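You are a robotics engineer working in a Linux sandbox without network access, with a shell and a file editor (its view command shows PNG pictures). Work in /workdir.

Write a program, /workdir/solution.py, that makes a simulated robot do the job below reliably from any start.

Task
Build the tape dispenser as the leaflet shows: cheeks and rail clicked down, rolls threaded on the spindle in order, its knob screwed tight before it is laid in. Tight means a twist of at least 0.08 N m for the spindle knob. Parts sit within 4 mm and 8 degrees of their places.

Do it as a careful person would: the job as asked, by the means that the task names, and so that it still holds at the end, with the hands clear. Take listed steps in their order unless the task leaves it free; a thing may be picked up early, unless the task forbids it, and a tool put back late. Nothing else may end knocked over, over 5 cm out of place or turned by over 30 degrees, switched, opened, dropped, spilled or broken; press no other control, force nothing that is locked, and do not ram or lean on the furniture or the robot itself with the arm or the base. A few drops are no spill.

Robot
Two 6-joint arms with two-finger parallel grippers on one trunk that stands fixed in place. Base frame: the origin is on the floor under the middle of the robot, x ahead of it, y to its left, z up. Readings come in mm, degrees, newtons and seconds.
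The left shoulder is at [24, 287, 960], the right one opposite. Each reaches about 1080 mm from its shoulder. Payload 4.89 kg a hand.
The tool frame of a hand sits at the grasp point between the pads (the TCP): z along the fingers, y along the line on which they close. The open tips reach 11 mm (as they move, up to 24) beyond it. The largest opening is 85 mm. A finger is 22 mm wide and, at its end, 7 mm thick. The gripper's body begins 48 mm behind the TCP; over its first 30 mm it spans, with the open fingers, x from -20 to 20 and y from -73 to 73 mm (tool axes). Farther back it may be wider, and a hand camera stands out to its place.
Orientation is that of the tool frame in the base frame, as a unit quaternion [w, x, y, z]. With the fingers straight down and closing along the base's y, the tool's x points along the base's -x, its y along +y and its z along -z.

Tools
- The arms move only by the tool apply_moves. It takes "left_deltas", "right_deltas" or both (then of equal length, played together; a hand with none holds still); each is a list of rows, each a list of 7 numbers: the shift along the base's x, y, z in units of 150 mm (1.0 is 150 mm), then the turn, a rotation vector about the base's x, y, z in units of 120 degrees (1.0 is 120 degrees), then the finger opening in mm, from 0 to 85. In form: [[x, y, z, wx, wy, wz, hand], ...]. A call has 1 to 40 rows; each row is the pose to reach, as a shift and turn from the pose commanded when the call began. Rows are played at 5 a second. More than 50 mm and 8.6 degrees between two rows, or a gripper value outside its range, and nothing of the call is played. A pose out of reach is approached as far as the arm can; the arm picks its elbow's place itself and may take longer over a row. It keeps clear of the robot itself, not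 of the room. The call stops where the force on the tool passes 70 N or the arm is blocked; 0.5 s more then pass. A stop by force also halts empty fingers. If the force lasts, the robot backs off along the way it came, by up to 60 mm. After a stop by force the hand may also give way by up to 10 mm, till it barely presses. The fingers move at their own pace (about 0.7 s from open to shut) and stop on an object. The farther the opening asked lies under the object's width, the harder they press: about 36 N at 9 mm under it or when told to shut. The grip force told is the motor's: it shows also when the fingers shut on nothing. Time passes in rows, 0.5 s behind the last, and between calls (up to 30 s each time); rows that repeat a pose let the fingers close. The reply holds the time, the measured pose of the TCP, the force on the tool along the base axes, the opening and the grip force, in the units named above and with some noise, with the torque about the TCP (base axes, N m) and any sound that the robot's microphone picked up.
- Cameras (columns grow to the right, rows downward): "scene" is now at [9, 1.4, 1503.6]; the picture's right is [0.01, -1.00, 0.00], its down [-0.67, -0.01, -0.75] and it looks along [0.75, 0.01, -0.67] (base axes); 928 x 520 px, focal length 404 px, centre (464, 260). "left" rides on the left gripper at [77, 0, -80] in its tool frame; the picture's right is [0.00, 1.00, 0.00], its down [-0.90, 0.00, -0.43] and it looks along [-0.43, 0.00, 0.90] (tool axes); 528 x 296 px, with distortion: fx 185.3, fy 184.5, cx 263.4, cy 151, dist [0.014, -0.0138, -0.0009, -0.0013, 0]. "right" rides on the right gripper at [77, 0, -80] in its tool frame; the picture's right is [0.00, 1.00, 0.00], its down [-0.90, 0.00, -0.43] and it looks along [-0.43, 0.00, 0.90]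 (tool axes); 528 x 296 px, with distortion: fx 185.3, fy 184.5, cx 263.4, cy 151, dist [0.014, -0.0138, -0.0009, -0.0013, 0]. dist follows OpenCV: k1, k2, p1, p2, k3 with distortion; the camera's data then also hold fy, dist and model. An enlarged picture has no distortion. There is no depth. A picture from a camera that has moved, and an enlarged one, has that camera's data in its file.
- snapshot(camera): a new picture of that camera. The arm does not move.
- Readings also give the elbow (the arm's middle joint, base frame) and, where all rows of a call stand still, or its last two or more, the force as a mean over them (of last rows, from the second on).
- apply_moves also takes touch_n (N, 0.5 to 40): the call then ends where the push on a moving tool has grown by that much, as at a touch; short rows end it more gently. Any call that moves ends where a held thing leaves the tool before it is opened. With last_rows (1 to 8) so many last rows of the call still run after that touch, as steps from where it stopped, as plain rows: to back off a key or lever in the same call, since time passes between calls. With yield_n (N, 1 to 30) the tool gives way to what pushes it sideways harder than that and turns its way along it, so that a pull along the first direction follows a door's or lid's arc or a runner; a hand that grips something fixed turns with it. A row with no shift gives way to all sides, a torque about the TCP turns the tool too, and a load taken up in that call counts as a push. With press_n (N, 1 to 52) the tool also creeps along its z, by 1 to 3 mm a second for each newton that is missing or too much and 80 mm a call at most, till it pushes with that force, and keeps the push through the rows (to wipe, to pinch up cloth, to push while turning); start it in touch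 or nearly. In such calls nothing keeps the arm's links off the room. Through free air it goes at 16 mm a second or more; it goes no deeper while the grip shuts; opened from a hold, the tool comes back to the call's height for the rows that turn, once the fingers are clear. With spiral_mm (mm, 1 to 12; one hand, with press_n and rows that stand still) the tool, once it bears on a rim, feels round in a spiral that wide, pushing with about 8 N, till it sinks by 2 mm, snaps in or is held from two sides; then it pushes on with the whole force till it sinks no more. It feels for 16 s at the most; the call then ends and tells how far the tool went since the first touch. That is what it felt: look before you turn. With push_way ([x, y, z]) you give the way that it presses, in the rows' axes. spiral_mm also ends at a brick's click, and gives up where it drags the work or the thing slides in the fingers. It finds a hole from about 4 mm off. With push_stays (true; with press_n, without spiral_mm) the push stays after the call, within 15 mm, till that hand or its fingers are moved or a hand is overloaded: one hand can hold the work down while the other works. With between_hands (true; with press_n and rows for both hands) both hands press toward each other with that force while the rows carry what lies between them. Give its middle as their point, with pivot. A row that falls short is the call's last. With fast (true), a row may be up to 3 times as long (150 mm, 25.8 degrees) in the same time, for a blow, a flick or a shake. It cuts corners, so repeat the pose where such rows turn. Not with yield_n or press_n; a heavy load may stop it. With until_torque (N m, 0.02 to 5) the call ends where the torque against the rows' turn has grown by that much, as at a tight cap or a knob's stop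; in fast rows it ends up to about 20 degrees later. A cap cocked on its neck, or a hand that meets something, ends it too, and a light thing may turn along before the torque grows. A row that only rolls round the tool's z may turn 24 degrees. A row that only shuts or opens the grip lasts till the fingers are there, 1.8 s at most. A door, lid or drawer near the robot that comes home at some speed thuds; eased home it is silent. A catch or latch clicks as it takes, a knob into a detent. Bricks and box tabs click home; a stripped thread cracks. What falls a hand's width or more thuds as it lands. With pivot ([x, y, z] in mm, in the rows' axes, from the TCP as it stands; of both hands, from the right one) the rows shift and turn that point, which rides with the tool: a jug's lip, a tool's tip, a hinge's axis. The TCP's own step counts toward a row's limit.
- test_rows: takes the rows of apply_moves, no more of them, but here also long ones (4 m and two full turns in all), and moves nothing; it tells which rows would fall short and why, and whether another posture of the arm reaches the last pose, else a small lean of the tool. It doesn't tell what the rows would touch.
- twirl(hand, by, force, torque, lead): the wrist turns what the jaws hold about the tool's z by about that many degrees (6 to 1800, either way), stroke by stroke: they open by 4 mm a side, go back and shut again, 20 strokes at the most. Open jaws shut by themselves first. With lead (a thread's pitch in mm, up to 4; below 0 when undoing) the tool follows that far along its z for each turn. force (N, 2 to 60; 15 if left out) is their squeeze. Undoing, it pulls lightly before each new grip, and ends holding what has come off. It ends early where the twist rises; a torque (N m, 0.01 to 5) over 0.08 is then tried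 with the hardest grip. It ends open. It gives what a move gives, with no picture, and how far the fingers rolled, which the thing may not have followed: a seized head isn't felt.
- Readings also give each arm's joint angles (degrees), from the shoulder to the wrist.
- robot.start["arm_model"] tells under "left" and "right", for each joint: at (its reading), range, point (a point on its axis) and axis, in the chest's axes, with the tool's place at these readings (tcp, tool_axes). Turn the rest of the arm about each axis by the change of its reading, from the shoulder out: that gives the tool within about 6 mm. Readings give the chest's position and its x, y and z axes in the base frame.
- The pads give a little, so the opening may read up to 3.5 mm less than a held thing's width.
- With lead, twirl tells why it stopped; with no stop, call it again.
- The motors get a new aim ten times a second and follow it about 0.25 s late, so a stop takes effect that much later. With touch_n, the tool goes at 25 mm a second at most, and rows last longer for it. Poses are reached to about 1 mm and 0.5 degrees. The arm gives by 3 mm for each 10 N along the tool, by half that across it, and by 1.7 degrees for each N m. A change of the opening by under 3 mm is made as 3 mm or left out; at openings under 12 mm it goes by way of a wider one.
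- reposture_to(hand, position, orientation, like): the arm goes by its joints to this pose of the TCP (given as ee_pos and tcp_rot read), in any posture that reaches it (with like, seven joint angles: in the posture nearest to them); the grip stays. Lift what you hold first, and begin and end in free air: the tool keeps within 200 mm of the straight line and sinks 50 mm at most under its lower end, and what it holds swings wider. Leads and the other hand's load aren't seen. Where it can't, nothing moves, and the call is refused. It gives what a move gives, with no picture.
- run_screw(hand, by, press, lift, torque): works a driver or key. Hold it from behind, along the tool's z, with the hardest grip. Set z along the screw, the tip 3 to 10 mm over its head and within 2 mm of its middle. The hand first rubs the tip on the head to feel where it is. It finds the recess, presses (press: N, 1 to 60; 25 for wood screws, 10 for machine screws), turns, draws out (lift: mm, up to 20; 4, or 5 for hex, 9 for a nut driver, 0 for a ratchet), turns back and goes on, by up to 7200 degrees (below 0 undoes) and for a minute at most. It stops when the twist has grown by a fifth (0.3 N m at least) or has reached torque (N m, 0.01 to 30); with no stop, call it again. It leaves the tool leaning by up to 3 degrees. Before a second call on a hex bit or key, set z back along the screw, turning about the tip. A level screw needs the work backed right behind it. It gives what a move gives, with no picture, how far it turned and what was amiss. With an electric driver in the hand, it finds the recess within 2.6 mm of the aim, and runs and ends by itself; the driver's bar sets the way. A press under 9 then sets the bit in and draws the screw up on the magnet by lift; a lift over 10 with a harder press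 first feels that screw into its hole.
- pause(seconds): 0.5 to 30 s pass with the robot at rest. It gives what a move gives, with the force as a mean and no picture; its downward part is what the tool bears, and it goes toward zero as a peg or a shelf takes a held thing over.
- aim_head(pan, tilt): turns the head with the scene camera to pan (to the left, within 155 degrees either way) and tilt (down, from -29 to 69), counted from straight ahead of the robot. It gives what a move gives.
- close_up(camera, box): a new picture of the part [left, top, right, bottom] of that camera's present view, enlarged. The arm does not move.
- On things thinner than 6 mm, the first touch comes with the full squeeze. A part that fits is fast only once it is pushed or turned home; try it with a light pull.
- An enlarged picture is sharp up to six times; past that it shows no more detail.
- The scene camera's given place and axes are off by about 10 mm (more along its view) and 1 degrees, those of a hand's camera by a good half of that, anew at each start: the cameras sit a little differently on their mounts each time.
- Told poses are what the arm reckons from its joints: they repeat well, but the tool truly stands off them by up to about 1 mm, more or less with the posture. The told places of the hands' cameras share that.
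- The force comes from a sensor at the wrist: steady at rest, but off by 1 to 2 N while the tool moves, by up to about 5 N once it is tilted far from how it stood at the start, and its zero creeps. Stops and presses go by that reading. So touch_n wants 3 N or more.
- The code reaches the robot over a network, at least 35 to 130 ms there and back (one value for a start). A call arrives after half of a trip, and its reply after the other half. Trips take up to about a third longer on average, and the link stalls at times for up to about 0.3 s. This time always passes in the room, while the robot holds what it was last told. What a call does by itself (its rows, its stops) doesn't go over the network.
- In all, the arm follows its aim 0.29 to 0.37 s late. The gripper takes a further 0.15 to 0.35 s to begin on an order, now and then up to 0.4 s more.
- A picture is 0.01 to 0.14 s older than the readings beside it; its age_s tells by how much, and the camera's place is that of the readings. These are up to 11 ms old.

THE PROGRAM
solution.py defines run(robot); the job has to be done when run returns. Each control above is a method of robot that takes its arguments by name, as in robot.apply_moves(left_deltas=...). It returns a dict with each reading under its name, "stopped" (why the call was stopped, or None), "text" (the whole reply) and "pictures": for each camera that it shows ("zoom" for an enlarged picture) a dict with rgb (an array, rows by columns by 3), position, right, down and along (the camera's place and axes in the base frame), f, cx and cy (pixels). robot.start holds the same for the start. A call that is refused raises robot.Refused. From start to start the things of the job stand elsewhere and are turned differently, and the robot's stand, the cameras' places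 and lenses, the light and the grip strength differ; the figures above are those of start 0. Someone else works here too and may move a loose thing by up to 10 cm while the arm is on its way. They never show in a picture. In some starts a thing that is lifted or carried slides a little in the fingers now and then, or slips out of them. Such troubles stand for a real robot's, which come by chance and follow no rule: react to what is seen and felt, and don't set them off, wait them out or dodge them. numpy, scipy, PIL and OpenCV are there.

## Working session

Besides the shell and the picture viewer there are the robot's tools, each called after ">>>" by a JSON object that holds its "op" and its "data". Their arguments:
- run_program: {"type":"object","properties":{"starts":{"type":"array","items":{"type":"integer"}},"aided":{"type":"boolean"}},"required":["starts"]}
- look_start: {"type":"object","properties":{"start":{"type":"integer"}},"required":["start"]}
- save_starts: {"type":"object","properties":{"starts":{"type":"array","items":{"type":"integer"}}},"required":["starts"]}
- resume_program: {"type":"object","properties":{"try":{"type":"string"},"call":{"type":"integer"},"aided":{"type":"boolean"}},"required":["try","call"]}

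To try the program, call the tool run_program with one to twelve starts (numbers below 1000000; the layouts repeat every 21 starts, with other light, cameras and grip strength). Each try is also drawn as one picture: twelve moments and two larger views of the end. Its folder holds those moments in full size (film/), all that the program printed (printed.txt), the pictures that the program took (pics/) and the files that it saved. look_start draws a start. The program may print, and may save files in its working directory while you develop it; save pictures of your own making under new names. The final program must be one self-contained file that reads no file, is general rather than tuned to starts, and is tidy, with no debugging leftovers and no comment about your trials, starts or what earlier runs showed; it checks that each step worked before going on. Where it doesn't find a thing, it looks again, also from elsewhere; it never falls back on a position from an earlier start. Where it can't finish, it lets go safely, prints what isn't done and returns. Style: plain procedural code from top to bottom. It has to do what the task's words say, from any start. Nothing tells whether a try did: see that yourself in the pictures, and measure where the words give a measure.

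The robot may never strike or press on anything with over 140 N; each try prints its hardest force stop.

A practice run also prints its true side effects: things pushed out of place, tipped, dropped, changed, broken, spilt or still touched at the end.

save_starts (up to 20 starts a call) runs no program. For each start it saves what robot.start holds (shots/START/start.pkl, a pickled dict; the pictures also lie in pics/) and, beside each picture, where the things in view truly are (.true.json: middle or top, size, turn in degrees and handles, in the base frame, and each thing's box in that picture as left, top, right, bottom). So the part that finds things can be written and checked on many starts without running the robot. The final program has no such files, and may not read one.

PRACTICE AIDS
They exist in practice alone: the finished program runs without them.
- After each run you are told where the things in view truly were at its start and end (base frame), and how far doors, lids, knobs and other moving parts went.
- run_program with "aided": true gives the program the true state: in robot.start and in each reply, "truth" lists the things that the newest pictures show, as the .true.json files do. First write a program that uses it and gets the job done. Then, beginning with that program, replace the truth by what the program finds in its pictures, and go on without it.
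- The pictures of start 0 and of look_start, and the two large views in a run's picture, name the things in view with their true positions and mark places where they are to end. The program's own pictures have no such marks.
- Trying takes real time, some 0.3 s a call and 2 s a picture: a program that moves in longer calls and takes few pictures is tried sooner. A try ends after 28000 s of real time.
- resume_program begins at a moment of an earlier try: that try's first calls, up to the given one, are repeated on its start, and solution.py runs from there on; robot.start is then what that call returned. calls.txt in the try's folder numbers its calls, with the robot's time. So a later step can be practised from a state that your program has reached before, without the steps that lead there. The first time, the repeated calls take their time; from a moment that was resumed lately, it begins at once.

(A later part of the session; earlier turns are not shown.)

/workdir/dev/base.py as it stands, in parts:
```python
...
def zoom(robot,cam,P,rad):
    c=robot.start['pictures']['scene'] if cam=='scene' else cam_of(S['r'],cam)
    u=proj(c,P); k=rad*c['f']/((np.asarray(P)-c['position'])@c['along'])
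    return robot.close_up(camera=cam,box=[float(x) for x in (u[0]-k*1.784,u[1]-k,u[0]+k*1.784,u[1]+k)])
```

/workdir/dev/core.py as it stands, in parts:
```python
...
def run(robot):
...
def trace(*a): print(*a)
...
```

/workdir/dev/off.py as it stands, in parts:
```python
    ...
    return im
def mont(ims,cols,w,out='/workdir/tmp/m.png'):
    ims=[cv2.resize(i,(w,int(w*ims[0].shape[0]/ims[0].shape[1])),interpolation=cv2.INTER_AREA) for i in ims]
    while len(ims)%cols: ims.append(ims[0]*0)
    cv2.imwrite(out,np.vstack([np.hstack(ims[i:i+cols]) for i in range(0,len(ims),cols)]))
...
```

>>> {"op": "run_program", "data": {"starts": [1,0,2,17,12,13]}}

```text
start 1: the program crashed; ended at 925 s after 329 calls; force stops 0; side effects: none; picture: runs/028_start1/film.png
truly, at the start (base frame, mm): dispenser base middle [803.0, -88.0, 755.0], turned -177.0 degrees; tape spindle middle [669.0, 133.0, 809.0], turned 91.0 degrees; pink tape roll middle [1075.0, -371.0, 747.0], turned 62.0 degrees; orange tape roll middle [722.0, 12.0, 747.0], turned 148.0 degrees; yellow tape roll middle [913.0, -206.0, 747.0], turned 4.0 degrees; green tape roll middle [748.0, -208.0, 747.0], turned -80.0 degrees; teal tape roll middle [838.0, -247.0, 747.0], turned -91.0 degrees; purple tape roll middle [745.0, -295.0, 747.0], turned -4.0 degrees; dispenser cheek middle [815.0, 131.0, 747.0], turned 132.0 degrees; dispenser cheek middle [922.0, 21.0, 747.0], turned -141.0 degrees; tape rail middle [735.0, 133.0, 747.0], turned 100.0 degrees; spindle knob middle [797.0, 51.0, 756.0], turned 112.0 degrees; green ink cartridge middle [705.0, 250.0, 775.0], turned -180.0 degrees; red pen barrel middle [755.0, 250.0, 805.0], turned 180.0 degrees; red ink cartridge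 middle [705.0, 300.0, 775.0], turned -180.0 degrees; blue pen barrel middle [755.0, 300.0, 805.0], turned 180.0 degrees
truly, at the end (base frame, mm): dispenser base middle [803.0, -89.0, 755.0], turned -177.0 degrees; tape spindle middle [668.0, 134.0, 809.0], turned 73.0 degrees; pink tape roll middle [669.0, 134.0, 780.0], turned 80.0 degrees; orange tape roll middle [668.0, 134.0, 795.0], turned 161.0 degrees; green tape roll middle [668.0, 134.0, 825.0], turned -66.0 degrees; teal tape roll middle [668.0, 134.0, 840.0], turned -71.0 degrees; purple tape roll middle [668.0, 134.0, 855.0], turned 9.0 degrees; dispenser cheek middle [744.0, -102.0, 787.0], turned 3.0 degrees; dispenser cheek middle [862.0, -95.0, 787.0], turned 3.0 degrees; tape rail middle [801.0, -56.0, 773.0], turned -177.0 degrees; spindle knob middle [668.0, 134.0, 883.0], turned -172.0 degrees; green ink cartridge middle [705.0, 250.0, 775.0], turned -180.0 degrees; red pen barrel middle [755.0, 250.0, 805.0], turned 180.0 degrees; red ink cartridge middle [705.0, 300.0, 775.0], turned -180.0 degrees; blue pen barrel middle [755.0, 300.0, 805.0], turned 180.0 degrees; peg block middle [730.0, 300.0, 759.0], turned -90.0 degrees
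Setback: the left arm fell short by 17 mm and 0 degrees.
Setback: the spindle is not where it was.
Traceback (most recent call last):
  File "solution.py", line 2171, in run
    whole_run(Counting(robot))
    ~~~~~~~~~^^^^^^^^^^^^^^^^^
  File "solution.py", line 2097, in run
    while left and persist(job, *left[0][1:]):
                   ~~~~~~~^^^^^^^^^^^^^^^^^^^
  File "solution.py", line 2071, in persist
    step(job, *names)
    ~~~~^^^^^^^^^^^^^
  File "solution.py", line 2007, in lay_in
    take(job, hand, "spindle", plan.grasp)
    ~~~~^^^^^^^^^^^^^^^^^^^^^^^^^^^^^^^^^^
  File "solution.py", line 1383, in take
    reach_for(job, hand, name, grasp)
    ~~~~~~~~~^^^^^^^^^^^^^^^^^^^^^^^^
  File "solution.py", line 1356, in reach_for
    if look_again(job, hand, name) > 2:
       ~~~~~~~~~~^^^^^^^^^^^^^^^^^
  File "solution.py", line 1032, in look_again
    return find_in(job, picture_of(job, hand, kind_of(name), job.things[name], 20), name)
  File "solution.py", line 1021, in find_in
    found = find_again(job, name, view, 12, 0 if is_round else 5)
  File "solution.py", line 1012, in find_again
    finds = search(job, view, name, rests, spots_round(middle, radius, 0), 4, 2) + [appraise(job, view, name, pose, 4)]
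            ~~~~~~^^^^^^^^^^^^^^^^^^^^^^^^^^^^^^^^^^^^^^^^^^^^^^^^^^^^^^^^^^^^^^
  File "solution.py", line 852, in search
    ratings = rate_poses(job, view, name, rests, spots, grain) if len(spots) else np.zeros((1, 1))
              ~~~~~~~~~~^^^^^^^^^^^^^^^^^^^^^^^^^^^^^^^^^^^^^^
  File "solution.py", line 826, in rate_poses
    + 0.7 * (sample(like, inner) * in_picture(view, inner)).mean(1)
             ~~~~~~^^^^^^^^^^^^^
  File "solution.py", line 544, in sample
    return cv2.remap(image, pixels[..., 0], pixels[..., 1], cv2.INTER_LINEAR, borderMode=cv2.BORDER_REPLICATE)
           ~~~~~~~~~^^^^^^^^^^^^^^^^^^^^^^^^^^^^^^^^^^^^^^^^^^^^^^^^^^^^^^^^^^^^^^^^^^^^^^^^^^^^^^^^^^^^^^^^^^
cv2.error: OpenCV(4.12.0) /io/opencv/modules/imgproc/src/imgwarp.cpp:1703: error: (-215:Assertion failed) !_map1.empty() in function 'remap'

start 0: the program crashed; ended at 1128 s after 397 calls; force stops 0; side effects: none; picture: runs/028_start0/film.png
truly, at the start (base frame, mm): dispenser base middle [968.0, 4.0, 755.0], turned -85.0 degrees; tape spindle middle [859.0, 18.0, 809.0], turned -135.0 degrees; pink tape roll middle [912.0, -177.0, 747.0], turned 11.0 degrees; orange tape roll middle [845.0, -69.0, 747.0], turned -108.0 degrees; yellow tape roll middle [940.0, -280.0, 747.0], turned 46.0 degrees; green tape roll middle [759.0, -73.0, 747.0], turned 88.0 degrees; teal tape roll middle [731.0, -243.0, 747.0], turned 18.0 degrees; purple tape roll middle [773.0, -157.0, 747.0], turned -5.0 degrees; dispenser cheek middle [823.0, 139.0, 747.0], turned 111.0 degrees; dispenser cheek middle [770.0, 38.0, 747.0], turned -143.0 degrees; tape rail middle [966.0, 326.0, 747.0], turned 169.0 degrees; spindle knob middle [730.0, 123.0, 756.0], turned -52.0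 degrees; green ink cartridge middle [755.0, 350.0, 775.0], turned -180.0 degrees; red pen barrel middle [805.0, 350.0, 805.0], turned 180.0 degrees; red ink cartridge middle [755.0, 400.0, 775.0], turned -180.0 degrees; blue pen barrel middle [805.0, 400.0, 805.0], turned 180.0 degrees
truly, at the end (base frame, mm): dispenser base middle [929.0, -23.0, 755.0], turned -86.0 degrees; tape spindle middle [736.0, -90.0, 809.0], turned 83.0 degrees; pink tape roll middle [736.0, -91.0, 780.0], turned 175.0 degrees; orange tape roll middle [736.0, -91.0, 795.0], turned 115.0 degrees; yellow tape roll middle [737.0, -90.0, 810.0], turned -136.0 degrees; green tape roll middle [737.0, -90.0, 825.0], turned -48.0 degrees; teal tape roll middle [736.0, -91.0, 840.0], turned -87.0 degrees; purple tape roll middle [736.0, -91.0, 855.0], turned -151.0 degrees; dispenser cheek middle [943.0, -81.0, 787.0], turned 94.0 degrees; dispenser cheek middle [935.0, 36.0, 787.0], turned 94.0 degrees; tape rail middle [896.0, -25.0, 773.0], turned -86.0 degrees; spindle knob middle [736.0, -90.0, 883.0], turned -129.0 degrees; red pen barrel middle [805.0, 350.0, 805.0], turned 180.0 degrees; green ink cartridge middle [755.0, 350.0, 775.0], turned -180.0 degrees; leaflet middle [1134.0, 10.0, 873.0], turned -90.0 degrees
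Setback: the spindle is not where it was.
Setback: the base is not where it was.
Traceback (most recent call last):
  File "solution.py", line 2171, in run
    whole_run(Counting(robot))
    ~~~~~~~~~^^^^^^^^^^^^^^^^^
  File "solution.py", line 2097, in run
    while left and persist(job, *left[0][1:]):
                   ~~~~~~~^^^^^^^^^^^^^^^^^^^
  File "solution.py", line 2071, in persist
    step(job, *names)
    ~~~~^^^^^^^^^^^^^
  File "solution.py", line 2007, in lay_in
    take(job, hand, "spindle", plan.grasp)
    ~~~~^^^^^^^^^^^^^^^^^^^^^^^^^^^^^^^^^^
  File "solution.py", line 1383, in take
    reach_for(job, hand, name, grasp)
    ~~~~~~~~~^^^^^^^^^^^^^^^^^^^^^^^^
  File "solution.py", line 1354, in reach_for
    look_again(job, hand, name)
    ~~~~~~~~~~^^^^^^^^^^^^^^^^^
  File "solution.py", line 1032, in look_again
    return find_in(job, picture_of(job, hand, kind_of(name), job.things[name], 20), name)
  File "solution.py", line 1021, in find_in
    found = find_again(job, name, view, 12, 0 if is_round else 5)
  File "solution.py", line 1012, in find_again
    finds = search(job, view, name, rests, spots_round(middle, radius, 0), 4, 2) + [appraise(job, view, name, pose, 4)]
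            ~~~~~~^^^^^^^^^^^^^^^^^^^^^^^^^^^^^^^^^^^^^^^^^^^^^^^^^^^^^^^^^^^^^^
  File "solution.py", line 852, in search
    ratings = rate_poses(job, view, name, rests, spots, grain) if len(spots) else np.zeros((1, 1))
              ~~~~~~~~~~^^^^^^^^^^^^^^^^^^^^^^^^^^^^^^^^^^^^^^
  File "solution.py", line 826, in rate_poses
    + 0.7 * (sample(like, inner) * in_picture(view, inner)).mean(1)
             ~~~~~~^^^^^^^^^^^^^
  File "solution.py", line 544, in sample
    return cv2.remap(image, pixels[..., 0], pixels[..., 1], cv2.INTER_LINEAR, borderMode=cv2.BORDER_REPLICATE)
           ~~~~~~~~~^^^^^^^^^^^^^^^^^^^^^^^^^^^^^^^^^^^^^^^^^^^^^^^^^^^^^^^^^^^^^^^^^^^^^^^^^^^^^^^^^^^^^^^^^^
cv2.error: OpenCV(4.12.0) /io/opencv/modules/imgproc/src/imgwarp.cpp:1703: error: (-215:Assertion failed) !_map1.empty() in function 'remap'

start 2: the program ran to its end; ended at 246 s after 87 calls; force stops 0; side effects: none; picture: runs/028_start2/film.png
truly, at the start (base frame, mm): dispenser base middle [845.0, -63.0, 755.0], turned 82.0 degrees; tape spindle middle [746.0, -85.0, 809.0], turned 82.0 degrees; pink tape roll middle [1002.0, -243.0, 747.0], turned 35.0 degrees; orange tape roll middle [735.0, 34.0, 747.0], turned -97.0 degrees; yellow tape roll middle [854.0, -236.0, 747.0], turned 73.0 degrees; green tape roll middle [686.0, 137.0, 747.0], turned 39.0 degrees; teal tape roll middle [750.0, -229.0, 747.0], turned 14.0 degrees; purple tape roll middle [672.0, -213.0, 747.0], turned -109.0 degrees; dispenser cheek middle [1044.0, 264.0, 747.0], turned 72.0 degrees; dispenser cheek middle [733.0, 256.0, 747.0], turned -1.0 degrees; tape rail middle [868.0, 183.0, 747.0], turned 109.0 degrees; spindle knob middle [744.0, -157.0, 756.0], turned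 40.0 degrees; green ink cartridge middle [705.0, 350.0, 775.0], turned 180.0 degrees; red pen barrel middle [755.0, 350.0, 805.0], turned 180.0 degrees; red ink cartridge middle [705.0, 400.0, 775.0], turned 180.0 degrees; blue pen barrel middle [755.0, 400.0, 805.0], turned 180.0 degrees
truly, at the end (base frame, mm): dispenser base middle [844.0, -63.0, 755.0], turned 82.0 degrees; tape spindle middle [746.0, -85.0, 809.0], turned 82.0 degrees; pink tape roll middle [1002.0, -243.0, 747.0], turned 35.0 degrees; orange tape roll middle [735.0, 34.0, 747.0], turned -97.0 degrees; yellow tape roll middle [854.0, -236.0, 747.0], turned 73.0 degrees; green tape roll middle [686.0, 137.0, 747.0], turned 39.0 degrees; teal tape roll middle [750.0, -229.0, 747.0], turned 14.0 degrees; purple tape roll middle [672.0, -213.0, 747.0], turned -109.0 degrees; dispenser cheek middle [1044.0, 264.0, 747.0], turned 72.0 degrees; dispenser cheek middle [842.0, -3.0, 787.0], turned -98.0 degrees; tape rail middle [868.0, 183.0, 747.0], turned 109.0 degrees; spindle knob middle [744.0, -157.0, 756.0], turned 40.0 degrees; green ink cartridge middle [705.0, 350.0, 775.0], turned 180.0 degrees
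Setback: there is no way to handle the cheek two.
Setback: there is no way to handle the cheek two.
Setback: there is no way to handle the cheek two.
Setback: there is no way to handle the cheek two.
Setback: there is no way to handle the cheek two.
Not done: click cheek two down, click rail down, thread roll pink on, thread roll orange on, thread roll yellow on, thread roll green on, thread roll teal on, thread roll purple on, screw the knob tight, lay the spindle in.

start 17: the program crashed; ended at 1143 s after 399 calls; force stops 0; side effects: none; picture: runs/028_start17/film.png
truly, at the start (base frame, mm): dispenser base middle [950.0, -40.0, 755.0], turned -90.0 degrees; tape spindle middle [720.0, 10.0, 809.0], turned 49.0 degrees; pink tape roll middle [742.0, -67.0, 747.0], turned -150.0 degrees; orange tape roll middle [828.0, -170.0, 747.0], turned 134.0 degrees; yellow tape roll middle [955.0, -291.0, 747.0], turned -109.0 degrees; green tape roll middle [866.0, -67.0, 747.0], turned -85.0 degrees; teal tape roll middle [841.0, -285.0, 747.0], turned 69.0 degrees; purple tape roll middle [729.0, -253.0, 747.0], turned -87.0 degrees; dispenser cheek middle [904.0, 107.0, 747.0], turned 126.0 degrees; dispenser cheek middle [925.0, 216.0, 747.0], turned 73.0 degrees; tape rail middle [763.0, 130.0, 747.0], turned 74.0 degrees; spindle knob middle [802.0, 18.0, 756.0], turned 25.0 degrees; green ink cartridge middle [755.0, 300.0, 775.0], turned 180.0 degrees; red pen barrel middle [805.0, 300.0, 805.0], turned 180.0 degrees; red ink cartridge middle [755.0, 350.0, 775.0], turned 180.0 degrees; blue pen barrel middle [805.0, 350.0, 805.0], turned 180.0 degrees
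truly, at the end (base frame, mm): dispenser base middle [909.0, -39.0, 755.0], turned -89.0 degrees; tape spindle middle [775.0, -138.0, 809.0], turned -128.0 degrees; pink tape roll middle [776.0, -139.0, 780.0], turned 86.0 degrees; orange tape roll middle [776.0, -138.0, 795.0], turned -17.0 degrees; yellow tape roll middle [775.0, -138.0, 810.0], turned 135.0 degrees; green tape roll middle [775.0, -138.0, 825.0], turned 135.0 degrees; teal tape roll middle [776.0, -139.0, 840.0], turned -63.0 degrees; purple tape roll middle [776.0, -138.0, 855.0], turned 138.0 degrees; dispenser cheek middle [918.0, 20.0, 787.0], turned 91.0 degrees; dispenser cheek middle [920.0, -98.0, 787.0], turned 90.0 degrees; tape rail middle [876.0, -39.0, 773.0], turned 91.0 degrees; spindle knob middle [775.0, -138.0, 883.0], turned 91.0 degrees; leaflet middle [1115.0, 3.0, 873.0], turned -89.0 degrees; red pen barrel middle [805.0, 300.0, 805.0], turned 180.0 degrees; green ink cartridge middle [755.0, 300.0, 775.0], turned 180.0 degrees
Setback: the roll pink is not where it was.
Setback: the spindle is not where it was.
Setback: the spindle is not where it was.
Setback: the base is not where it was.
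Traceback (most recent call last):
  File "solution.py", line 2171, in run
    whole_run(Counting(robot))
    ~~~~~~~~~^^^^^^^^^^^^^^^^^
  File "solution.py", line 2097, in run
    while left and persist(job, *left[0][1:]):
                   ~~~~~~~^^^^^^^^^^^^^^^^^^^
  File "solution.py", line 2071, in persist
    step(job, *names)
    ~~~~^^^^^^^^^^^^^
  File "solution.py", line 2007, in lay_in
    take(job, hand, "spindle", plan.grasp)
    ~~~~^^^^^^^^^^^^^^^^^^^^^^^^^^^^^^^^^^
  File "solution.py", line 1383, in take
    reach_for(job, hand, name, grasp)
    ~~~~~~~~~^^^^^^^^^^^^^^^^^^^^^^^^
  File "solution.py", line 1356, in reach_for
    if look_again(job, hand, name) > 2:
       ~~~~~~~~~~^^^^^^^^^^^^^^^^^
  File "solution.py", line 1032, in look_again
    return find_in(job, picture_of(job, hand, kind_of(name), job.things[name], 20), name)
  File "solution.py", line 1021, in find_in
    found = find_again(job, name, view, 12, 0 if is_round else 5)
  File "solution.py", line 1012, in find_again
    finds = search(job, view, name, rests, spots_round(middle, radius, 0), 4, 2) + [appraise(job, view, name, pose, 4)]
            ~~~~~~^^^^^^^^^^^^^^^^^^^^^^^^^^^^^^^^^^^^^^^^^^^^^^^^^^^^^^^^^^^^^^
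  File "solution.py", line 852, in search
    ratings = rate_poses(job, view, name, rests, spots, grain) if len(spots) else np.zeros((1, 1))
              ~~~~~~~~~~^^^^^^^^^^^^^^^^^^^^^^^^^^^^^^^^^^^^^^
  File "solution.py", line 826, in rate_poses
    + 0.7 * (sample(like, inner) * in_picture(view, inner)).mean(1)
             ~~~~~~^^^^^^^^^^^^^
  File "solution.py", line 544, in sample
    return cv2.remap(image, pixels[..., 0], pixels[..., 1], cv2.INTER_LINEAR, borderMode=cv2.BORDER_REPLICATE)
           ~~~~~~~~~^^^^^^^^^^^^^^^^^^^^^^^^^^^^^^^^^^^^^^^^^^^^^^^^^^^^^^^^^^^^^^^^^^^^^^^^^^^^^^^^^^^^^^^^^^
cv2.error: OpenCV(4.12.0) /io/opencv/modules/imgproc/src/imgwarp.cpp:1703: error: (-215:Assertion failed) !_map1.empty() in function 'remap'

start 12: the program ran to its end; ended at 323 s after 84 calls; force stops 2, the hardest at 70 N; side effects: none; picture: runs/028_start12/film.png
truly, at the start (base frame, mm): dispenser base middle [900.0, 60.0, 755.0], turned -90.0 degrees; tape spindle middle [793.0, 36.0, 809.0], turned 77.0 degrees; pink tape roll middle [825.0, -189.0, 747.0], turned 172.0 degrees; orange tape roll middle [788.0, 114.0, 747.0], turned -163.0 degrees; yellow tape roll middle [1071.0, -214.0, 747.0], turned -162.0 degrees; green tape roll middle [696.0, -143.0, 747.0], turned -128.0 degrees; teal tape roll middle [676.0, 52.0, 747.0], turned -20.0 degrees; purple tape roll middle [902.0, -119.0, 747.0], turned -9.0 degrees; dispenser cheek middle [798.0, -54.0, 747.0], turned 150.0 degrees; dispenser cheek middle [689.0, 305.0, 747.0], turned -58.0 degrees; tape rail middle [882.0, 228.0, 747.0], turned 8.0 degrees; spindle knob middle [759.0, 189.0, 756.0], turned 170.0 degrees; blue pen barrel middle [755.0, 450.0, 805.0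], turned 180.0 degrees; red pen barrel middle [755.0, 400.0, 805.0], turned 180.0 degrees; green pen barrel middle [755.0, 500.0, 805.0], turned 180.0 degrees; red ink cartridge middle [705.0, 450.0, 775.0], turned 180.0 degrees
truly, at the end (base frame, mm): dispenser base middle [900.0, 60.0, 755.0], turned -90.0 degrees; tape spindle middle [793.0, 36.0, 809.0], turned 77.0 degrees; pink tape roll middle [826.0, -191.0, 747.0], turned 171.0 degrees; orange tape roll middle [788.0, 114.0, 747.0], turned -163.0 degrees; yellow tape roll middle [1071.0, -214.0, 747.0], turned -162.0 degrees; green tape roll middle [696.0, -143.0, 747.0], turned -128.0 degrees; teal tape roll middle [676.0, 52.0, 747.0], turned -20.0 degrees; purple tape roll middle [902.0, -119.0, 747.0], turned -9.0 degrees; dispenser cheek middle [820.0, -161.0, 759.0], turned 96.0 degrees; dispenser cheek middle [689.0, 305.0, 747.0], turned -58.0 degrees; tape rail middle [882.0, 228.0, 747.0], turned 8.0 degrees; spindle knob middle [759.0, 189.0, 756.0], turned 170.0 degrees
Setback: the cheek one is not where it was.
Setback: the left arm was stopped: stopped in row 6 (left hand): the held thing left the tool; the commanded pose is now the measured one.
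Setback: the left arm was stopped: stopped in row 22 (left hand): the force on the tool passed its limit at 70 N (the readings are from after the stop); the commanded pose is now the measured one.
Setback: the left arm was stopped: stopped in row 22 (left hand): the force on the tool passed its limit at 70 N (the readings are from after the stop); the commanded pose is now the measured one.
Setback: the left arm was stopped: stopped in row 22 (left hand): the arm was blocked (forearm on something outside); the commanded pose is now the measured one.
Not done: click cheek one down, click cheek two down, click rail down, thread roll pink on, thread roll orange on, thread roll yellow on, thread roll green on, thread roll teal on, thread roll purple on, screw the knob tight, lay the spindle in.

start 13: the program crashed; ended at 1033 s after 370 calls; force stops 0; side effects: none; picture: runs/028_start13/film.png
truly, at the start (base frame, mm): dispenser base middle [636.0, 66.0, 755.0], turned 46.0 degrees; tape spindle middle [450.0, 129.0, 809.0], turned 138.0 degrees; pink tape roll middle [517.0, -110.0, 747.0], turned -50.0 degrees; orange tape roll middle [366.0, -72.0, 747.0], turned 88.0 degrees; yellow tape roll middle [408.0, -140.0, 747.0], turned 48.0 degrees; green tape roll middle [320.0, -13.0, 747.0], turned -156.0 degrees; teal tape roll middle [536.0, -228.0, 747.0], turned 60.0 degrees; purple tape roll middle [788.0, 173.0, 747.0], turned -16.0 degrees; dispenser cheek middle [470.0, 37.0, 747.0], turned -145.0 degrees; dispenser cheek middle [571.0, 223.0, 747.0], turned 127.0 degrees; tape rail middle [670.0, 236.0, 747.0], turned 45.0 degrees; spindle knob middle [441.0, -42.0, 756.0], turned -135.0 degrees; red pen barrel middle [781.0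, 350.0, 805.0], turned 135.0 degrees; leaflet middle [768.0, -97.0, 873.0], turned -135.0 degrees; blue pen barrel middle [817.0, 385.0, 805.0], turned 135.0 degrees; green ink cartridge middle [746.0, 385.0, 775.0], turned 135.0 degrees
truly, at the end (base frame, mm): dispenser base middle [636.0, 66.0, 755.0], turned 46.0 degrees; tape spindle middle [450.0, 128.0, 809.0], turned 119.0 degrees; pink tape roll middle [450.0, 128.0, 780.0], turned -57.0 degrees; orange tape roll middle [449.0, 128.0, 795.0], turned 96.0 degrees; yellow tape roll middle [450.0, 128.0, 810.0], turned 35.0 degrees; green tape roll middle [450.0, 128.0, 825.0], turned -134.0 degrees; teal tape roll middle [450.0, 128.0, 840.0], turned 83.0 degrees; purple tape roll middle [450.0, 128.0, 855.0], turned -22.0 degrees; dispenser cheek middle [671.0, 115.0, 787.0], turned -134.0 degrees; dispenser cheek middle [588.0, 31.0, 787.0], turned -135.0 degrees; tape rail middle [660.0, 43.0, 773.0], turned 46.0 degrees; spindle knob middle [450.0, 128.0, 883.0], turned 95.0 degrees; leaflet middle [768.0, -97.0, 873.0], turned -135.0 degrees; green ink cartridge middle [746.0, 385.0, 775.0], turned 135.0 degrees; red pen barrel middle [781.0, 350.0, 805.0], turned 135.0 degrees; red ink cartridge middle [781.0, 421.0, 775.0], turned 135.0 degrees
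Setback: the spindle is not where it was.
Setback: the spindle is not where it was.
Setback: no free way for the right arm.
Setback: the right arm was stopped: stopped in row 7 (right hand): the held thing left the tool; the commanded pose is now the measured one.
Traceback (most recent call last):
  File "solution.py", line 2171, in run
    whole_run(Counting(robot))
    ~~~~~~~~~^^^^^^^^^^^^^^^^^
  File "solution.py", line 2097, in run
    while left and persist(job, *left[0][1:]):
                   ~~~~~~~^^^^^^^^^^^^^^^^^^^
  File "solution.py", line 2071, in persist
    step(job, *names)
    ~~~~^^^^^^^^^^^^^
  File "solution.py", line 2007, in lay_in
    take(job, hand, "spindle", plan.grasp)
    ~~~~^^^^^^^^^^^^^^^^^^^^^^^^^^^^^^^^^^
  File "solution.py", line 1383, in take
    reach_for(job, hand, name, grasp)
    ~~~~~~~~~^^^^^^^^^^^^^^^^^^^^^^^^
  File "solution.py", line 1356, in reach_for
    if look_again(job, hand, name) > 2:
       ~~~~~~~~~~^^^^^^^^^^^^^^^^^
  File "solution.py", line 1032, in look_again
    return find_in(job, picture_of(job, hand, kind_of(name), job.things[name], 20), name)
  File "solution.py", line 1021, in find_in
    found = find_again(job, name, view, 12, 0 if is_round else 5)
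  File "solution.py", line 1012, in find_again
    finds = search(job, view, name, rests, spots_round(middle, radius, 0), 4, 2) + [appraise(job, view, name, pose, 4)]
            ~~~~~~^^^^^^^^^^^^^^^^^^^^^^^^^^^^^^^^^^^^^^^^^^^^^^^^^^^^^^^^^^^^^^
  File "solution.py", line 852, in search
    ratings = rate_poses(job, view, name, rests, spots, grain) if len(spots) else np.zeros((1, 1))
              ~~~~~~~~~~^^^^^^^^^^^^^^^^^^^^^^^^^^^^^^^^^^^^^^
  File "solution.py", line 826, in rate_poses
    + 0.7 * (sample(like, inner) * in_picture(view, inner)).mean(1)
             ~~~~~~^^^^^^^^^^^^^
  File "solution.py", line 544, in sample
    return cv2.remap(image, pixels[..., 0], pixels[..., 1], cv2.INTER_LINEAR, borderMode=cv2.BORDER_REPLICATE)
           ~~~~~~~~~^^^^^^^^^^^^^^^^^^^^^^^^^^^^^^^^^^^^^^^^^^^^^^^^^^^^^^^^^^^^^^^^^^^^^^^^^^^^^^^^^^^^^^^^^^
cv2.error: OpenCV(4.12.0) /io/opencv/modules/imgproc/src/imgwarp.cpp:1703: error: (-215:Assertion failed) !_map1.empty() in function 'remap'
```

```bash
cd /workdir/runs; cat > ../tmp/t.sh <<'EOF'
#!/bin/bash
# t.sh RUN FROM TO
awk -v a=${2:-27} -v b=${3:-99999} '$1>=a && $1<=b' /workdir/runs/$1/trace.txt | sed -e 's/the commanded pose is now the measured one//' -e 's/ T \[[^]]*\]//' | cut -c1-${4:-170}
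EOF
chmod +x ../tmp/t.sh; ../tmp/t.sh 028_start12; echo; ../tmp/t.sh 028_start2 60
```

```text
29 comfort 1.0
29 ===== have the base within reach robot time 104.8 cpu 206
32 cheek one left -15 0.86
35 look cheek one [-1.4  0.1] 0.44
37 Setback the cheek one is not where it was
43 gone cheek one
43 found cheek one False [756. -72. 745.] 0.53
43 cheek one left -15 1.09
45 look cheek one [-1.8  0. ] 0.53
47 look cheek one [-0.7  1.6] 0.36
53 in hand cheek one 0.65 54.0 [ 2.3  0.2 -4.4  0.1]
59 Setback the left arm was stopped: stopped in row 6 (left hand): the held thing left the tool; 
65 found cheek one True [ 692. 1042.  738.] 0.23
65 cheek one left -15 1.36
67 Setback the left arm was stopped: stopped in row 22 (left hand): the force on the tool passed its limit at 70 N (the readings are from after the stop); 
73 cheek one left -15 1.48
74 Setback the left arm was stopped: stopped in row 22 (left hand): the force on the tool passed its limit at 70 N (the readings are from after the stop); 
80 cheek one left -30 1.41
81 Setback the left arm was stopped: stopped in row 22 (left hand): the arm was blocked (forearm on something outside); 
84 ===== end robot time 322.5 cpu 293

66 look base [-0.3  1.1] 0.35
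66 ===== click cheek one down robot time 214.6 cpu 199
70 Setback there is no way to handle the cheek two
74 Setback there is no way to handle the cheek two
78 Setback there is no way to handle the cheek two
82 Setback there is no way to handle the cheek two
86 Setback there is no way to handle the cheek two
87 ===== end robot time 246.0 cpu 211
```

View /workdir/runs/028_start12/film.png

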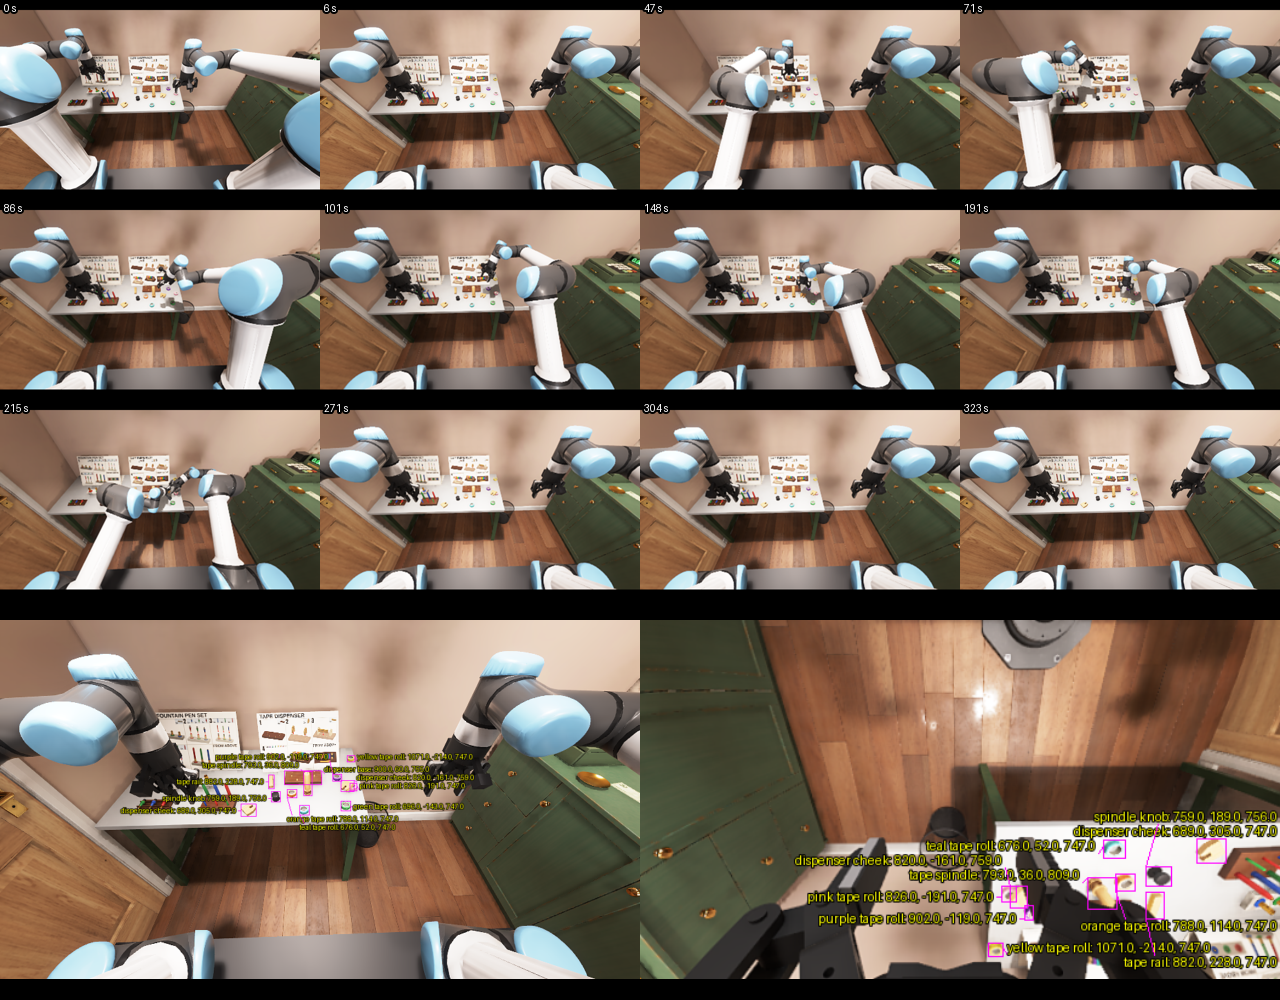

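```bash
cd /workdir/runs && for s in 1 13; do echo "## $s"; ../tmp/t.sh 028_start$s | grep -v "^[0-9]* look\|in hand\|=====" ; done
```

```text
## 1
27 49
27 50
30 comfort 1.0
33 cheek one right 45 0.55
55 touch True 11.1
56 press 13 F [-7.2, -0.2, 12.7] gap 14.0 
56 pressed to 10.0
57 press 13 F [-0.5, 0.9, 3.0] gap 14.0 the right tool went since the first touch: [-0.5, -0.2, -8.7] heard: snap stopped in row 9 (right hand): it sank and bears again, 
57 pressed to 1.4
68 cheek two right 0 0.6
90 touch True 3.4
91 press 14 F [-2.5, -1.0, 13.4] gap 14.0 
92 press 19 F [-4.2, -1.2, 18.0] gap 14.0 heard: snap
105 holes [0.31 0.19]
106 rail left 0 0.79
128 touch True 11.9
129 press 11 F [-3.8, 1.5, 10.1] gap 14.0 
129 pressed to 10.9
130 press 11 F [-0.5, 0.4, 2.0] gap 14.0 the left tool went since the first touch: [0.0, 0.2, -7.5] stopped in row 10 (left hand): it sank and bears again, or is held fro
130 pressed to 3.3
131 press 15 F [-3.6, 2.0, 14.0] gap 14.0 
132 press 20 F [-5.3, 3.0, 19.1] gap 14.0 
133 press 24 F [-6.6, 3.7, 22.6] gap 14.0 
146 press 31 F [-7.3, 4.4, 31.0] gap 0.0 heard: snap
147 Setback the left arm fell short by 17 mm and 0 degrees
156 roll pink right 45 0.86
166 Setback the spindle is not where it was
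172 touch True 1.4
178 roll pink right 30 1.2
190 touch True 0.2
196 roll orange right 30 0.94
208 touch True 0.2
214 roll yellow right 15 0.93
226 touch True 0.8
232 roll green right 30 0.92
245 touch True 0.0
251 roll teal right 30 0.93
263 touch True 0.4
269 roll purple right 30 0.91
281 touch True -0.2
287 knob left -73 0.94
303 press 22 F [-1.7, -0.3, 20.7] gap 44.0 
309 touch True 7.3
310 twirl F [-0.2, 0.1, 0.9] gap 52.1 fingers rolled: 1050.0 strokes: 7
311 twirl F [-0.4, -0.5, 1.0] gap 52.1 fingers rolled: 900.0 strokes: 6
312 twirl F [-0.8, -0.8, 1.1] gap 52.1 fingers rolled: 210.0 strokes: 4 stopped: the twist at the wrist rose to the torque asked for
313 knob proud 0.9 0.46
325 cradle [[36.5, -240.0, 178.5], [-82.0, -240.0, 60.0]]
325 lay in right 45 0.85
## 13
27 64
27 64
30 comfort 1.0
33 cheek one right -15 0.86
56 touch True 3.3
57 press 14 F [-3.4, -1.6, 14.2] gap 14.1 
58 press 19 F [-4.2, -2.3, 18.5] gap 14.1 heard: snap
69 cheek two right -15 0.41
89 touch True 2.5
90 press 14 F [-2.6, 0.2, 14.4] gap 14.1 
91 press 19 F [-4.5, -3.1, 19.0] gap 14.1 heard: snap
104 holes [0.31 0.31]
105 rail right 0 0.92
127 touch True 9.0
128 press 10 F [-3.1, -1.3, 9.1] gap 14.1 
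128 pressed to 1.0
129 press 14 F [-4.6, -2.6, 14.9] gap 14.1 
130 press 19 F [-5.4, -3.7, 18.6] gap 14.1 
131 press 23 F [-6.2, -4.1, 22.2] gap 14.1 heard: snap
142 roll pink left 30 0.91
155 touch True -0.3
161 roll orange right -45 0.77
175 touch True 1.0
181 roll yellow right 45 0.88
191 Setback the spindle is not where it was
197 touch True -0.2
203 roll yellow right 45 0.93
215 touch True -0.1
221 roll green left 38 0.92
230 Setback the spindle is not where it was
236 touch True 0.2
242 roll green left 0 1.19
254 touch True -0.2
260 roll teal right -45 0.88
267 Setback no free way for the right arm
270 Setback the right arm was stopped: stopped in row 7 (right hand): the held thing left the tool; 
276 found roll teal False [ 503. -204.  740.] 0.27
276 roll teal right 52 0.94
289 touch True 0.2
295 roll purple left 0 0.95
307 touch True 0.0
313 move aside knob right 30 [448.  27. 740.] [0. 0. 1.]
324 touch True 1.6
327 knob left -66 -0.03
343 press 21 F [1.7, -1.0, 22.3] gap 43.3 
349 touch True 6.2
350 twirl F [0.2, 0.8, 0.2] gap 52.5 fingers rolled: 1050.0 strokes: 7
351 twirl F [0.7, 1.3, 0.3] gap 52.5 fingers rolled: 900.0 strokes: 6
352 twirl F [0.4, 1.0, 0.5] gap 53.6 fingers rolled: 208.0 strokes: 4 stopped: the twist at the wrist rose to the torque asked for
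353 knob proud 1.9 0.58
365 cradle [[36.5, 167.4, -28.9], [-82.0, 167.4, -147.4]]
365 lay in left 45 0.83
```

```bash
cd /workdir/runs && for s in 0 17; do echo "## $s"; ../tmp/t.sh 028_start$s | grep -v "^[0-9]* look\|in hand\|=====\|press [0-9]\|twirl" | tr '\n' ';'; echo; done
```

```text
## 0
29 comfort -0.03;29 [ 0.25  0.39 -0.06  0.41 -0.  ];29 move aside spindle left 15 [936. 212. 740.] [0. 0. 1.];40 touch True 3.5;43 drag base left -30 65.8 [-36. -21.];51 drawn F [2.0, 1.7, -0.5] gap 65.9 ;58 cheek one right -15 0.75;80 touch True 12.0;81 pressed to 11.9;82 pressed to 3.3;95 gone roll pink;95 found roll pink False [ 845. -239.  740.] 0.28;95 cheek two left -30 0.57;117 touch True 12.5;118 pressed to 12.4;119 pressed to 3.6;134 holes [0.19 0.11];135 rail right 15 0.11;157 touch True 10.0;158 pressed to 9.6;159 pressed to 0.7;173 move aside spindle left 15 [876. 192. 740.] [0. 0. 1.];184 touch True 3.4;187 roll pink right -45 0.84;201 touch True 92.9;208 touch True 1.2;214 roll orange left -30 0.93;228 touch True 1.3;234 roll yellow right -45 0.85;248 touch True 64.4;255 touch True 0.9;261 roll green left 0 0.98;273 touch True 1.4;279 roll teal left 38 0.9;288 Setback the spindle is not where it was;294 touch True -0.1;300 roll teal left 30 1.14;312 touch True 0.6;318 roll purple left -15 0.95;330 touch True 1.3;336 knob left -66 0.8;358 touch True 7.5;362 knob proud 3.1 0.54;374 cradle [[36.5, -45.3, -158.1], [-82.0, -45.3, -276.6]];374 lay in right -30 0.18;383 Setback the base is not where it was;389 touch True -1.1;395 cradle [[36.5, -206.4, 112.4], [-82.0, -206.4, -6.1]];395 lay in right 30 0.43;
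## 17
27 59;27 57;32 found knob False [802.  18. 739.] 0.43;33 comfort 0.11;33 [1. 1. 1. 1. 1.];33 move aside roll green right 0 [835. -78. 739.] [0. 0. 1.];44 touch True -0.3;47 drag base right -20 65.8 [-42.   2.];54 drawn F [1.1, -1.1, 0.3] gap 66.0 ;61 cheek one right -15 0.82;83 touch True 9.4;84 pressed to 2.3;97 cheek two right -15 0.17;118 touch True 11.2;119 pressed to 11.2;120 pressed to 2.6;136 holes [0.23 0.25];137 rail right -15 0.82;158 touch True 13.7;159 pressed to 13.6;160 pressed to 4.7;173 roll pink right 30 0.94;176 Setback the roll pink is not where it was;182 roll pink right 38 1.19;191 Setback the spindle is not where it was;197 touch True -3.7;203 roll pink right 52 1.45;215 touch True -0.8;221 roll orange right 30 0.94;230 Setback the spindle is not where it was;236 touch True -0.5;242 roll orange right 30 1.12;255 touch True -0.3;261 roll yellow right -15 0.93;274 touch True 0.7;280 roll green right 0 0.98;292 touch True 0.2;298 roll teal right 0 0.98;310 touch True -0.0;316 roll purple right 0 0.97;329 touch True 0.3;335 knob right -80 0.81;357 touch True 5.8;361 knob proud 1.7 0.47;373 cradle [[36.5, -198.4, 7.6], [-82.0, -198.4, -110.9]];373 lay in right -45 0.69;383 Setback the base is not where it was;389 touch True -1.7;395 cradle [[36.5, -145.0, 157.4], [-82.0, -145.0, 38.9]];395 lay in right 45 0.83;
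```

```bash
cd /workdir && cat > tmp/f.py <<'EOF'
"""f.py cols run:call run:call ..."""
import sys,glob,cv2,numpy as np
cols=int(sys.argv[1]); ims=[]; run=None
for a in sys.argv[2:]:
    if ':' in a: run,a=a.split(':'); run=run.replace('s','_start')
    im=cv2.imread(f'/workdir/runs/{run}/fit_{int(a):04d}.jpg')
    if im is None: print('no',run,a); continue
    cv2.putText(im,run,(4,im.shape[0]-8),0,0.7,(255,0,255),2); ims.append(im)
w=min(1500//cols,760)
ims=[cv2.resize(i,(w,w*296//528),interpolation=cv2.INTER_AREA) for i in ims]
while len(ims)%cols: ims.append(ims[0]*0)
cv2.imwrite('/workdir/tmp/m.png',np.vstack([np.hstack(ims[i:i+cols]) for i in range(0,len(ims),cols)]))
EOF
python tmp/f.py 3 028s1:166 028s13:191 230 028s0:288 383 028s17:191 230 383 176
```

```text
(no output)
```

View /workdir/tmp/m.png

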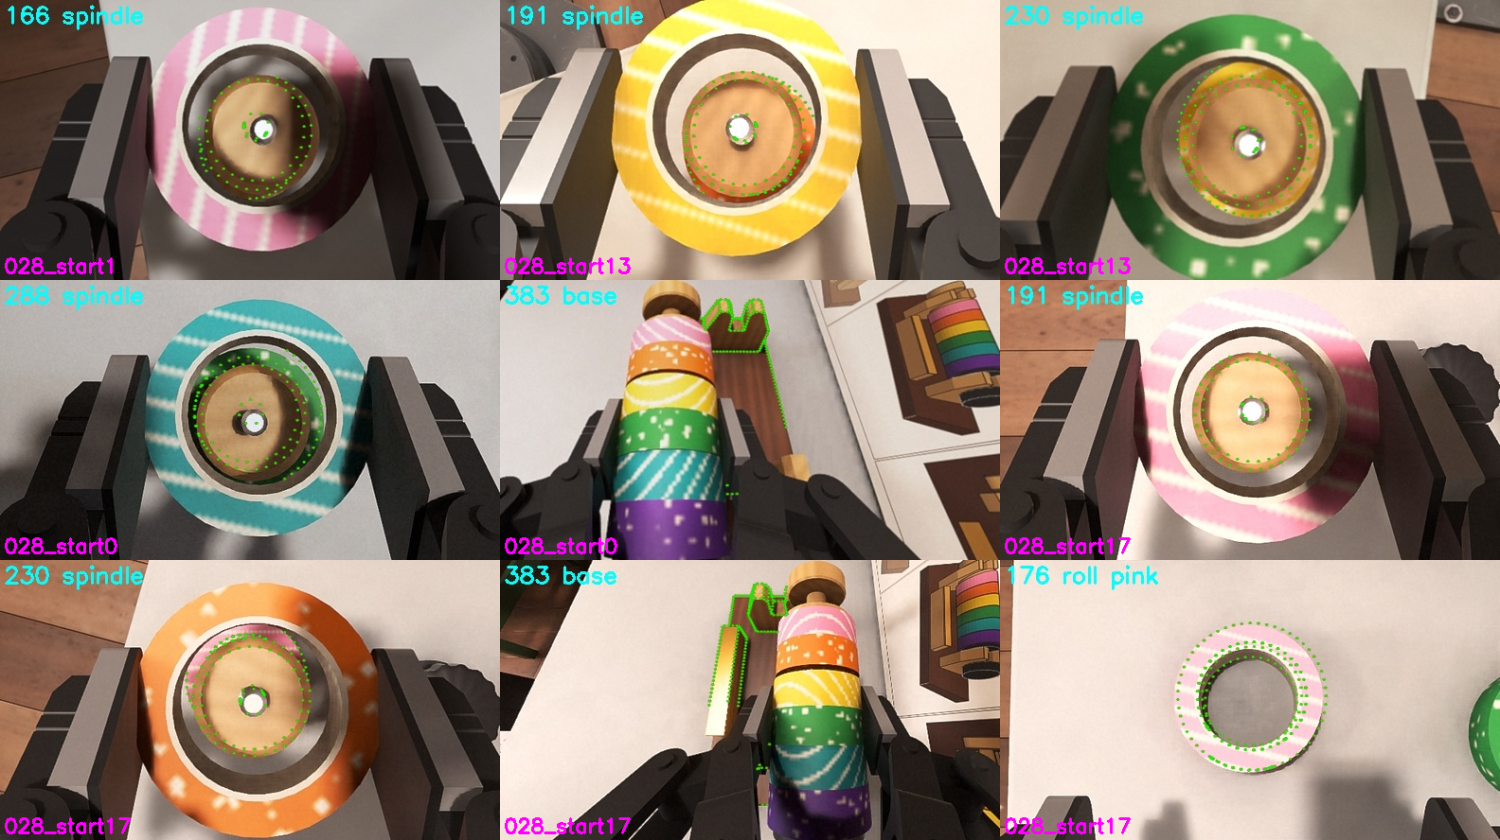

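```bash
cd /workdir && df -h . | tail -1; du -sh runs; ls runs/028_start13/*.pkl runs/028_start2/*.pkl | xargs -n1 basename | tr '\n' ' '; ls runs/028_start13/pics | head -8; python -c "
import cv2,glob
print([cv2.imread(f).shape for f in sorted(glob.glob('runs/028_start13/pics/*zoom.png'))[:12]])"; cat tmp/h5.py tmp/h6.py | head -70
```

```text
/dev/vda        252G  4.0G   78G   5% /
1.6G	runs
c138.pkl c157.pkl c177.pkl c217.pkl c256.pkl c27.pkl c291.pkl c30.pkl c309.pkl c360.pkl c65.pkl c98.pkl c27.pkl c30.pkl c66.pkl end.pkl 000_left.json
000_left.png
000_right.json
000_right.png
000_scene.json
000_scene.png
004_scene.json
004_scene.png
[(520, 928, 3), (520, 928, 3), (520, 928, 3), (296, 528, 3), (296, 528, 3), (296, 528, 3), (296, 528, 3), (296, 528, 3), (296, 528, 3), (296, 528, 3), (296, 528, 3), (520, 928, 3)]
import sys; sys.path.insert(0,'/workdir/dev')
from dry import *
def why(job,h,T,op,skip=(),load=None):
    m,r=robot_balls(h,T,op,load); m=m[0]; out={}
    for k,at in job.things.items():
        if k not in skip: d=distance_to(kind_of(k),at,m)-r; out[k]=(round(d.min()),int(d.argmin()))
    c=room_at(job,m,job.things)-r; out['clutter']=(round(c.min()),int(c.argmin()))
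    o,orad=robot_now(job,OTHER[h]); c=(cdist(m,o)-orad).min(1)-r; out['arm']=(round(c.min()),int(c.argmin()))
    c=np.hypot(np.maximum(m[:, 0] - 60, 0), np.maximum(np.abs(m[:, 1]) - 60, 0)) - 90-r; out['trunk']=(round(c.min()),int(c.argmin()))
    return {k:v for k,v in out.items() if v[0]<12}
if __name__=='__main__':
  for s,n in ((2,'cheek one'),(8,'rail')):
    job=scene(s); job.setbacks=2; pose=job.things[n]; print(s,np.round(mid(n,pose)),round(yaw_of(pose)))
    g=grasps_of(job,n,pose)
    for h in HANDS:
        r=rate_grasps(job,h,pose,g,30,(n,'table','base'))
        for i in np.argsort(-r)[:4]:
            if r[i]>-1.5: print(h,round(r[i],2),g[i].tilt,g[i].width,np.round(g[i].hold[:3,3]),round(joint_room(joints_for(h,pose@g[i].hold))[0]),why(job,h,pose@g[i].hold,g[i].width+18,(n,'table')))
  out=stub(); job=scene(4); job.flip=1
  import core
  fw=core.find_way
  def f(job,hand,goal):
    try: return fw(job,hand,goal)
    except Setback:
        for T in (job.tool[hand],goal): print(np.round(T[:3,3]),np.round(T[:3,2],2),np.round(joints_for(hand,T)),why(job,hand,T,job.opening[hand],(),job.load[hand]))
        import traceback; print([x.name for x in traceback.extract_stack()]); raise SystemExit
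  core.find_way=f
  for t,step,*a in STEPS[:4]: step(job,*a); core.take_stock(job)
import sys; sys.path.insert(0,'/workdir/tmp')
from h5 import *
job=scene(2); job.cramped=True; n='cheek one'; pose=job.things[n]
g=grasps_of(job,n,pose); h='left'
r=rate_grasps(job,h,pose,g,30,(n,'table','base'))
for i in np.argsort(-r)[:12:2]:
    T=pose@g[i].hold
    print(h,round(r[i],2),g[i].tilt,g[i].width,np.round(g[i].hold[:3,3]),round(joint_room(joints_for(h,T))[0]),[why(job,h,t,g[i].width+18,(n,'table')) for t in (T,backed(T,25),backed(T,50),raised(T,30))])
for i in np.argsort(-r)[:60]:
    if g[i].tilt in(-28,-21,-35) and g[i].hold[0,3]>20: T=pose@g[i].hold; print(round(r[i],2),g[i].tilt,np.round(g[i].hold[:3,3]),[why(job,h,t,g[i].width+18,(n,'table')) for t in (T,backed(T,50))])
```

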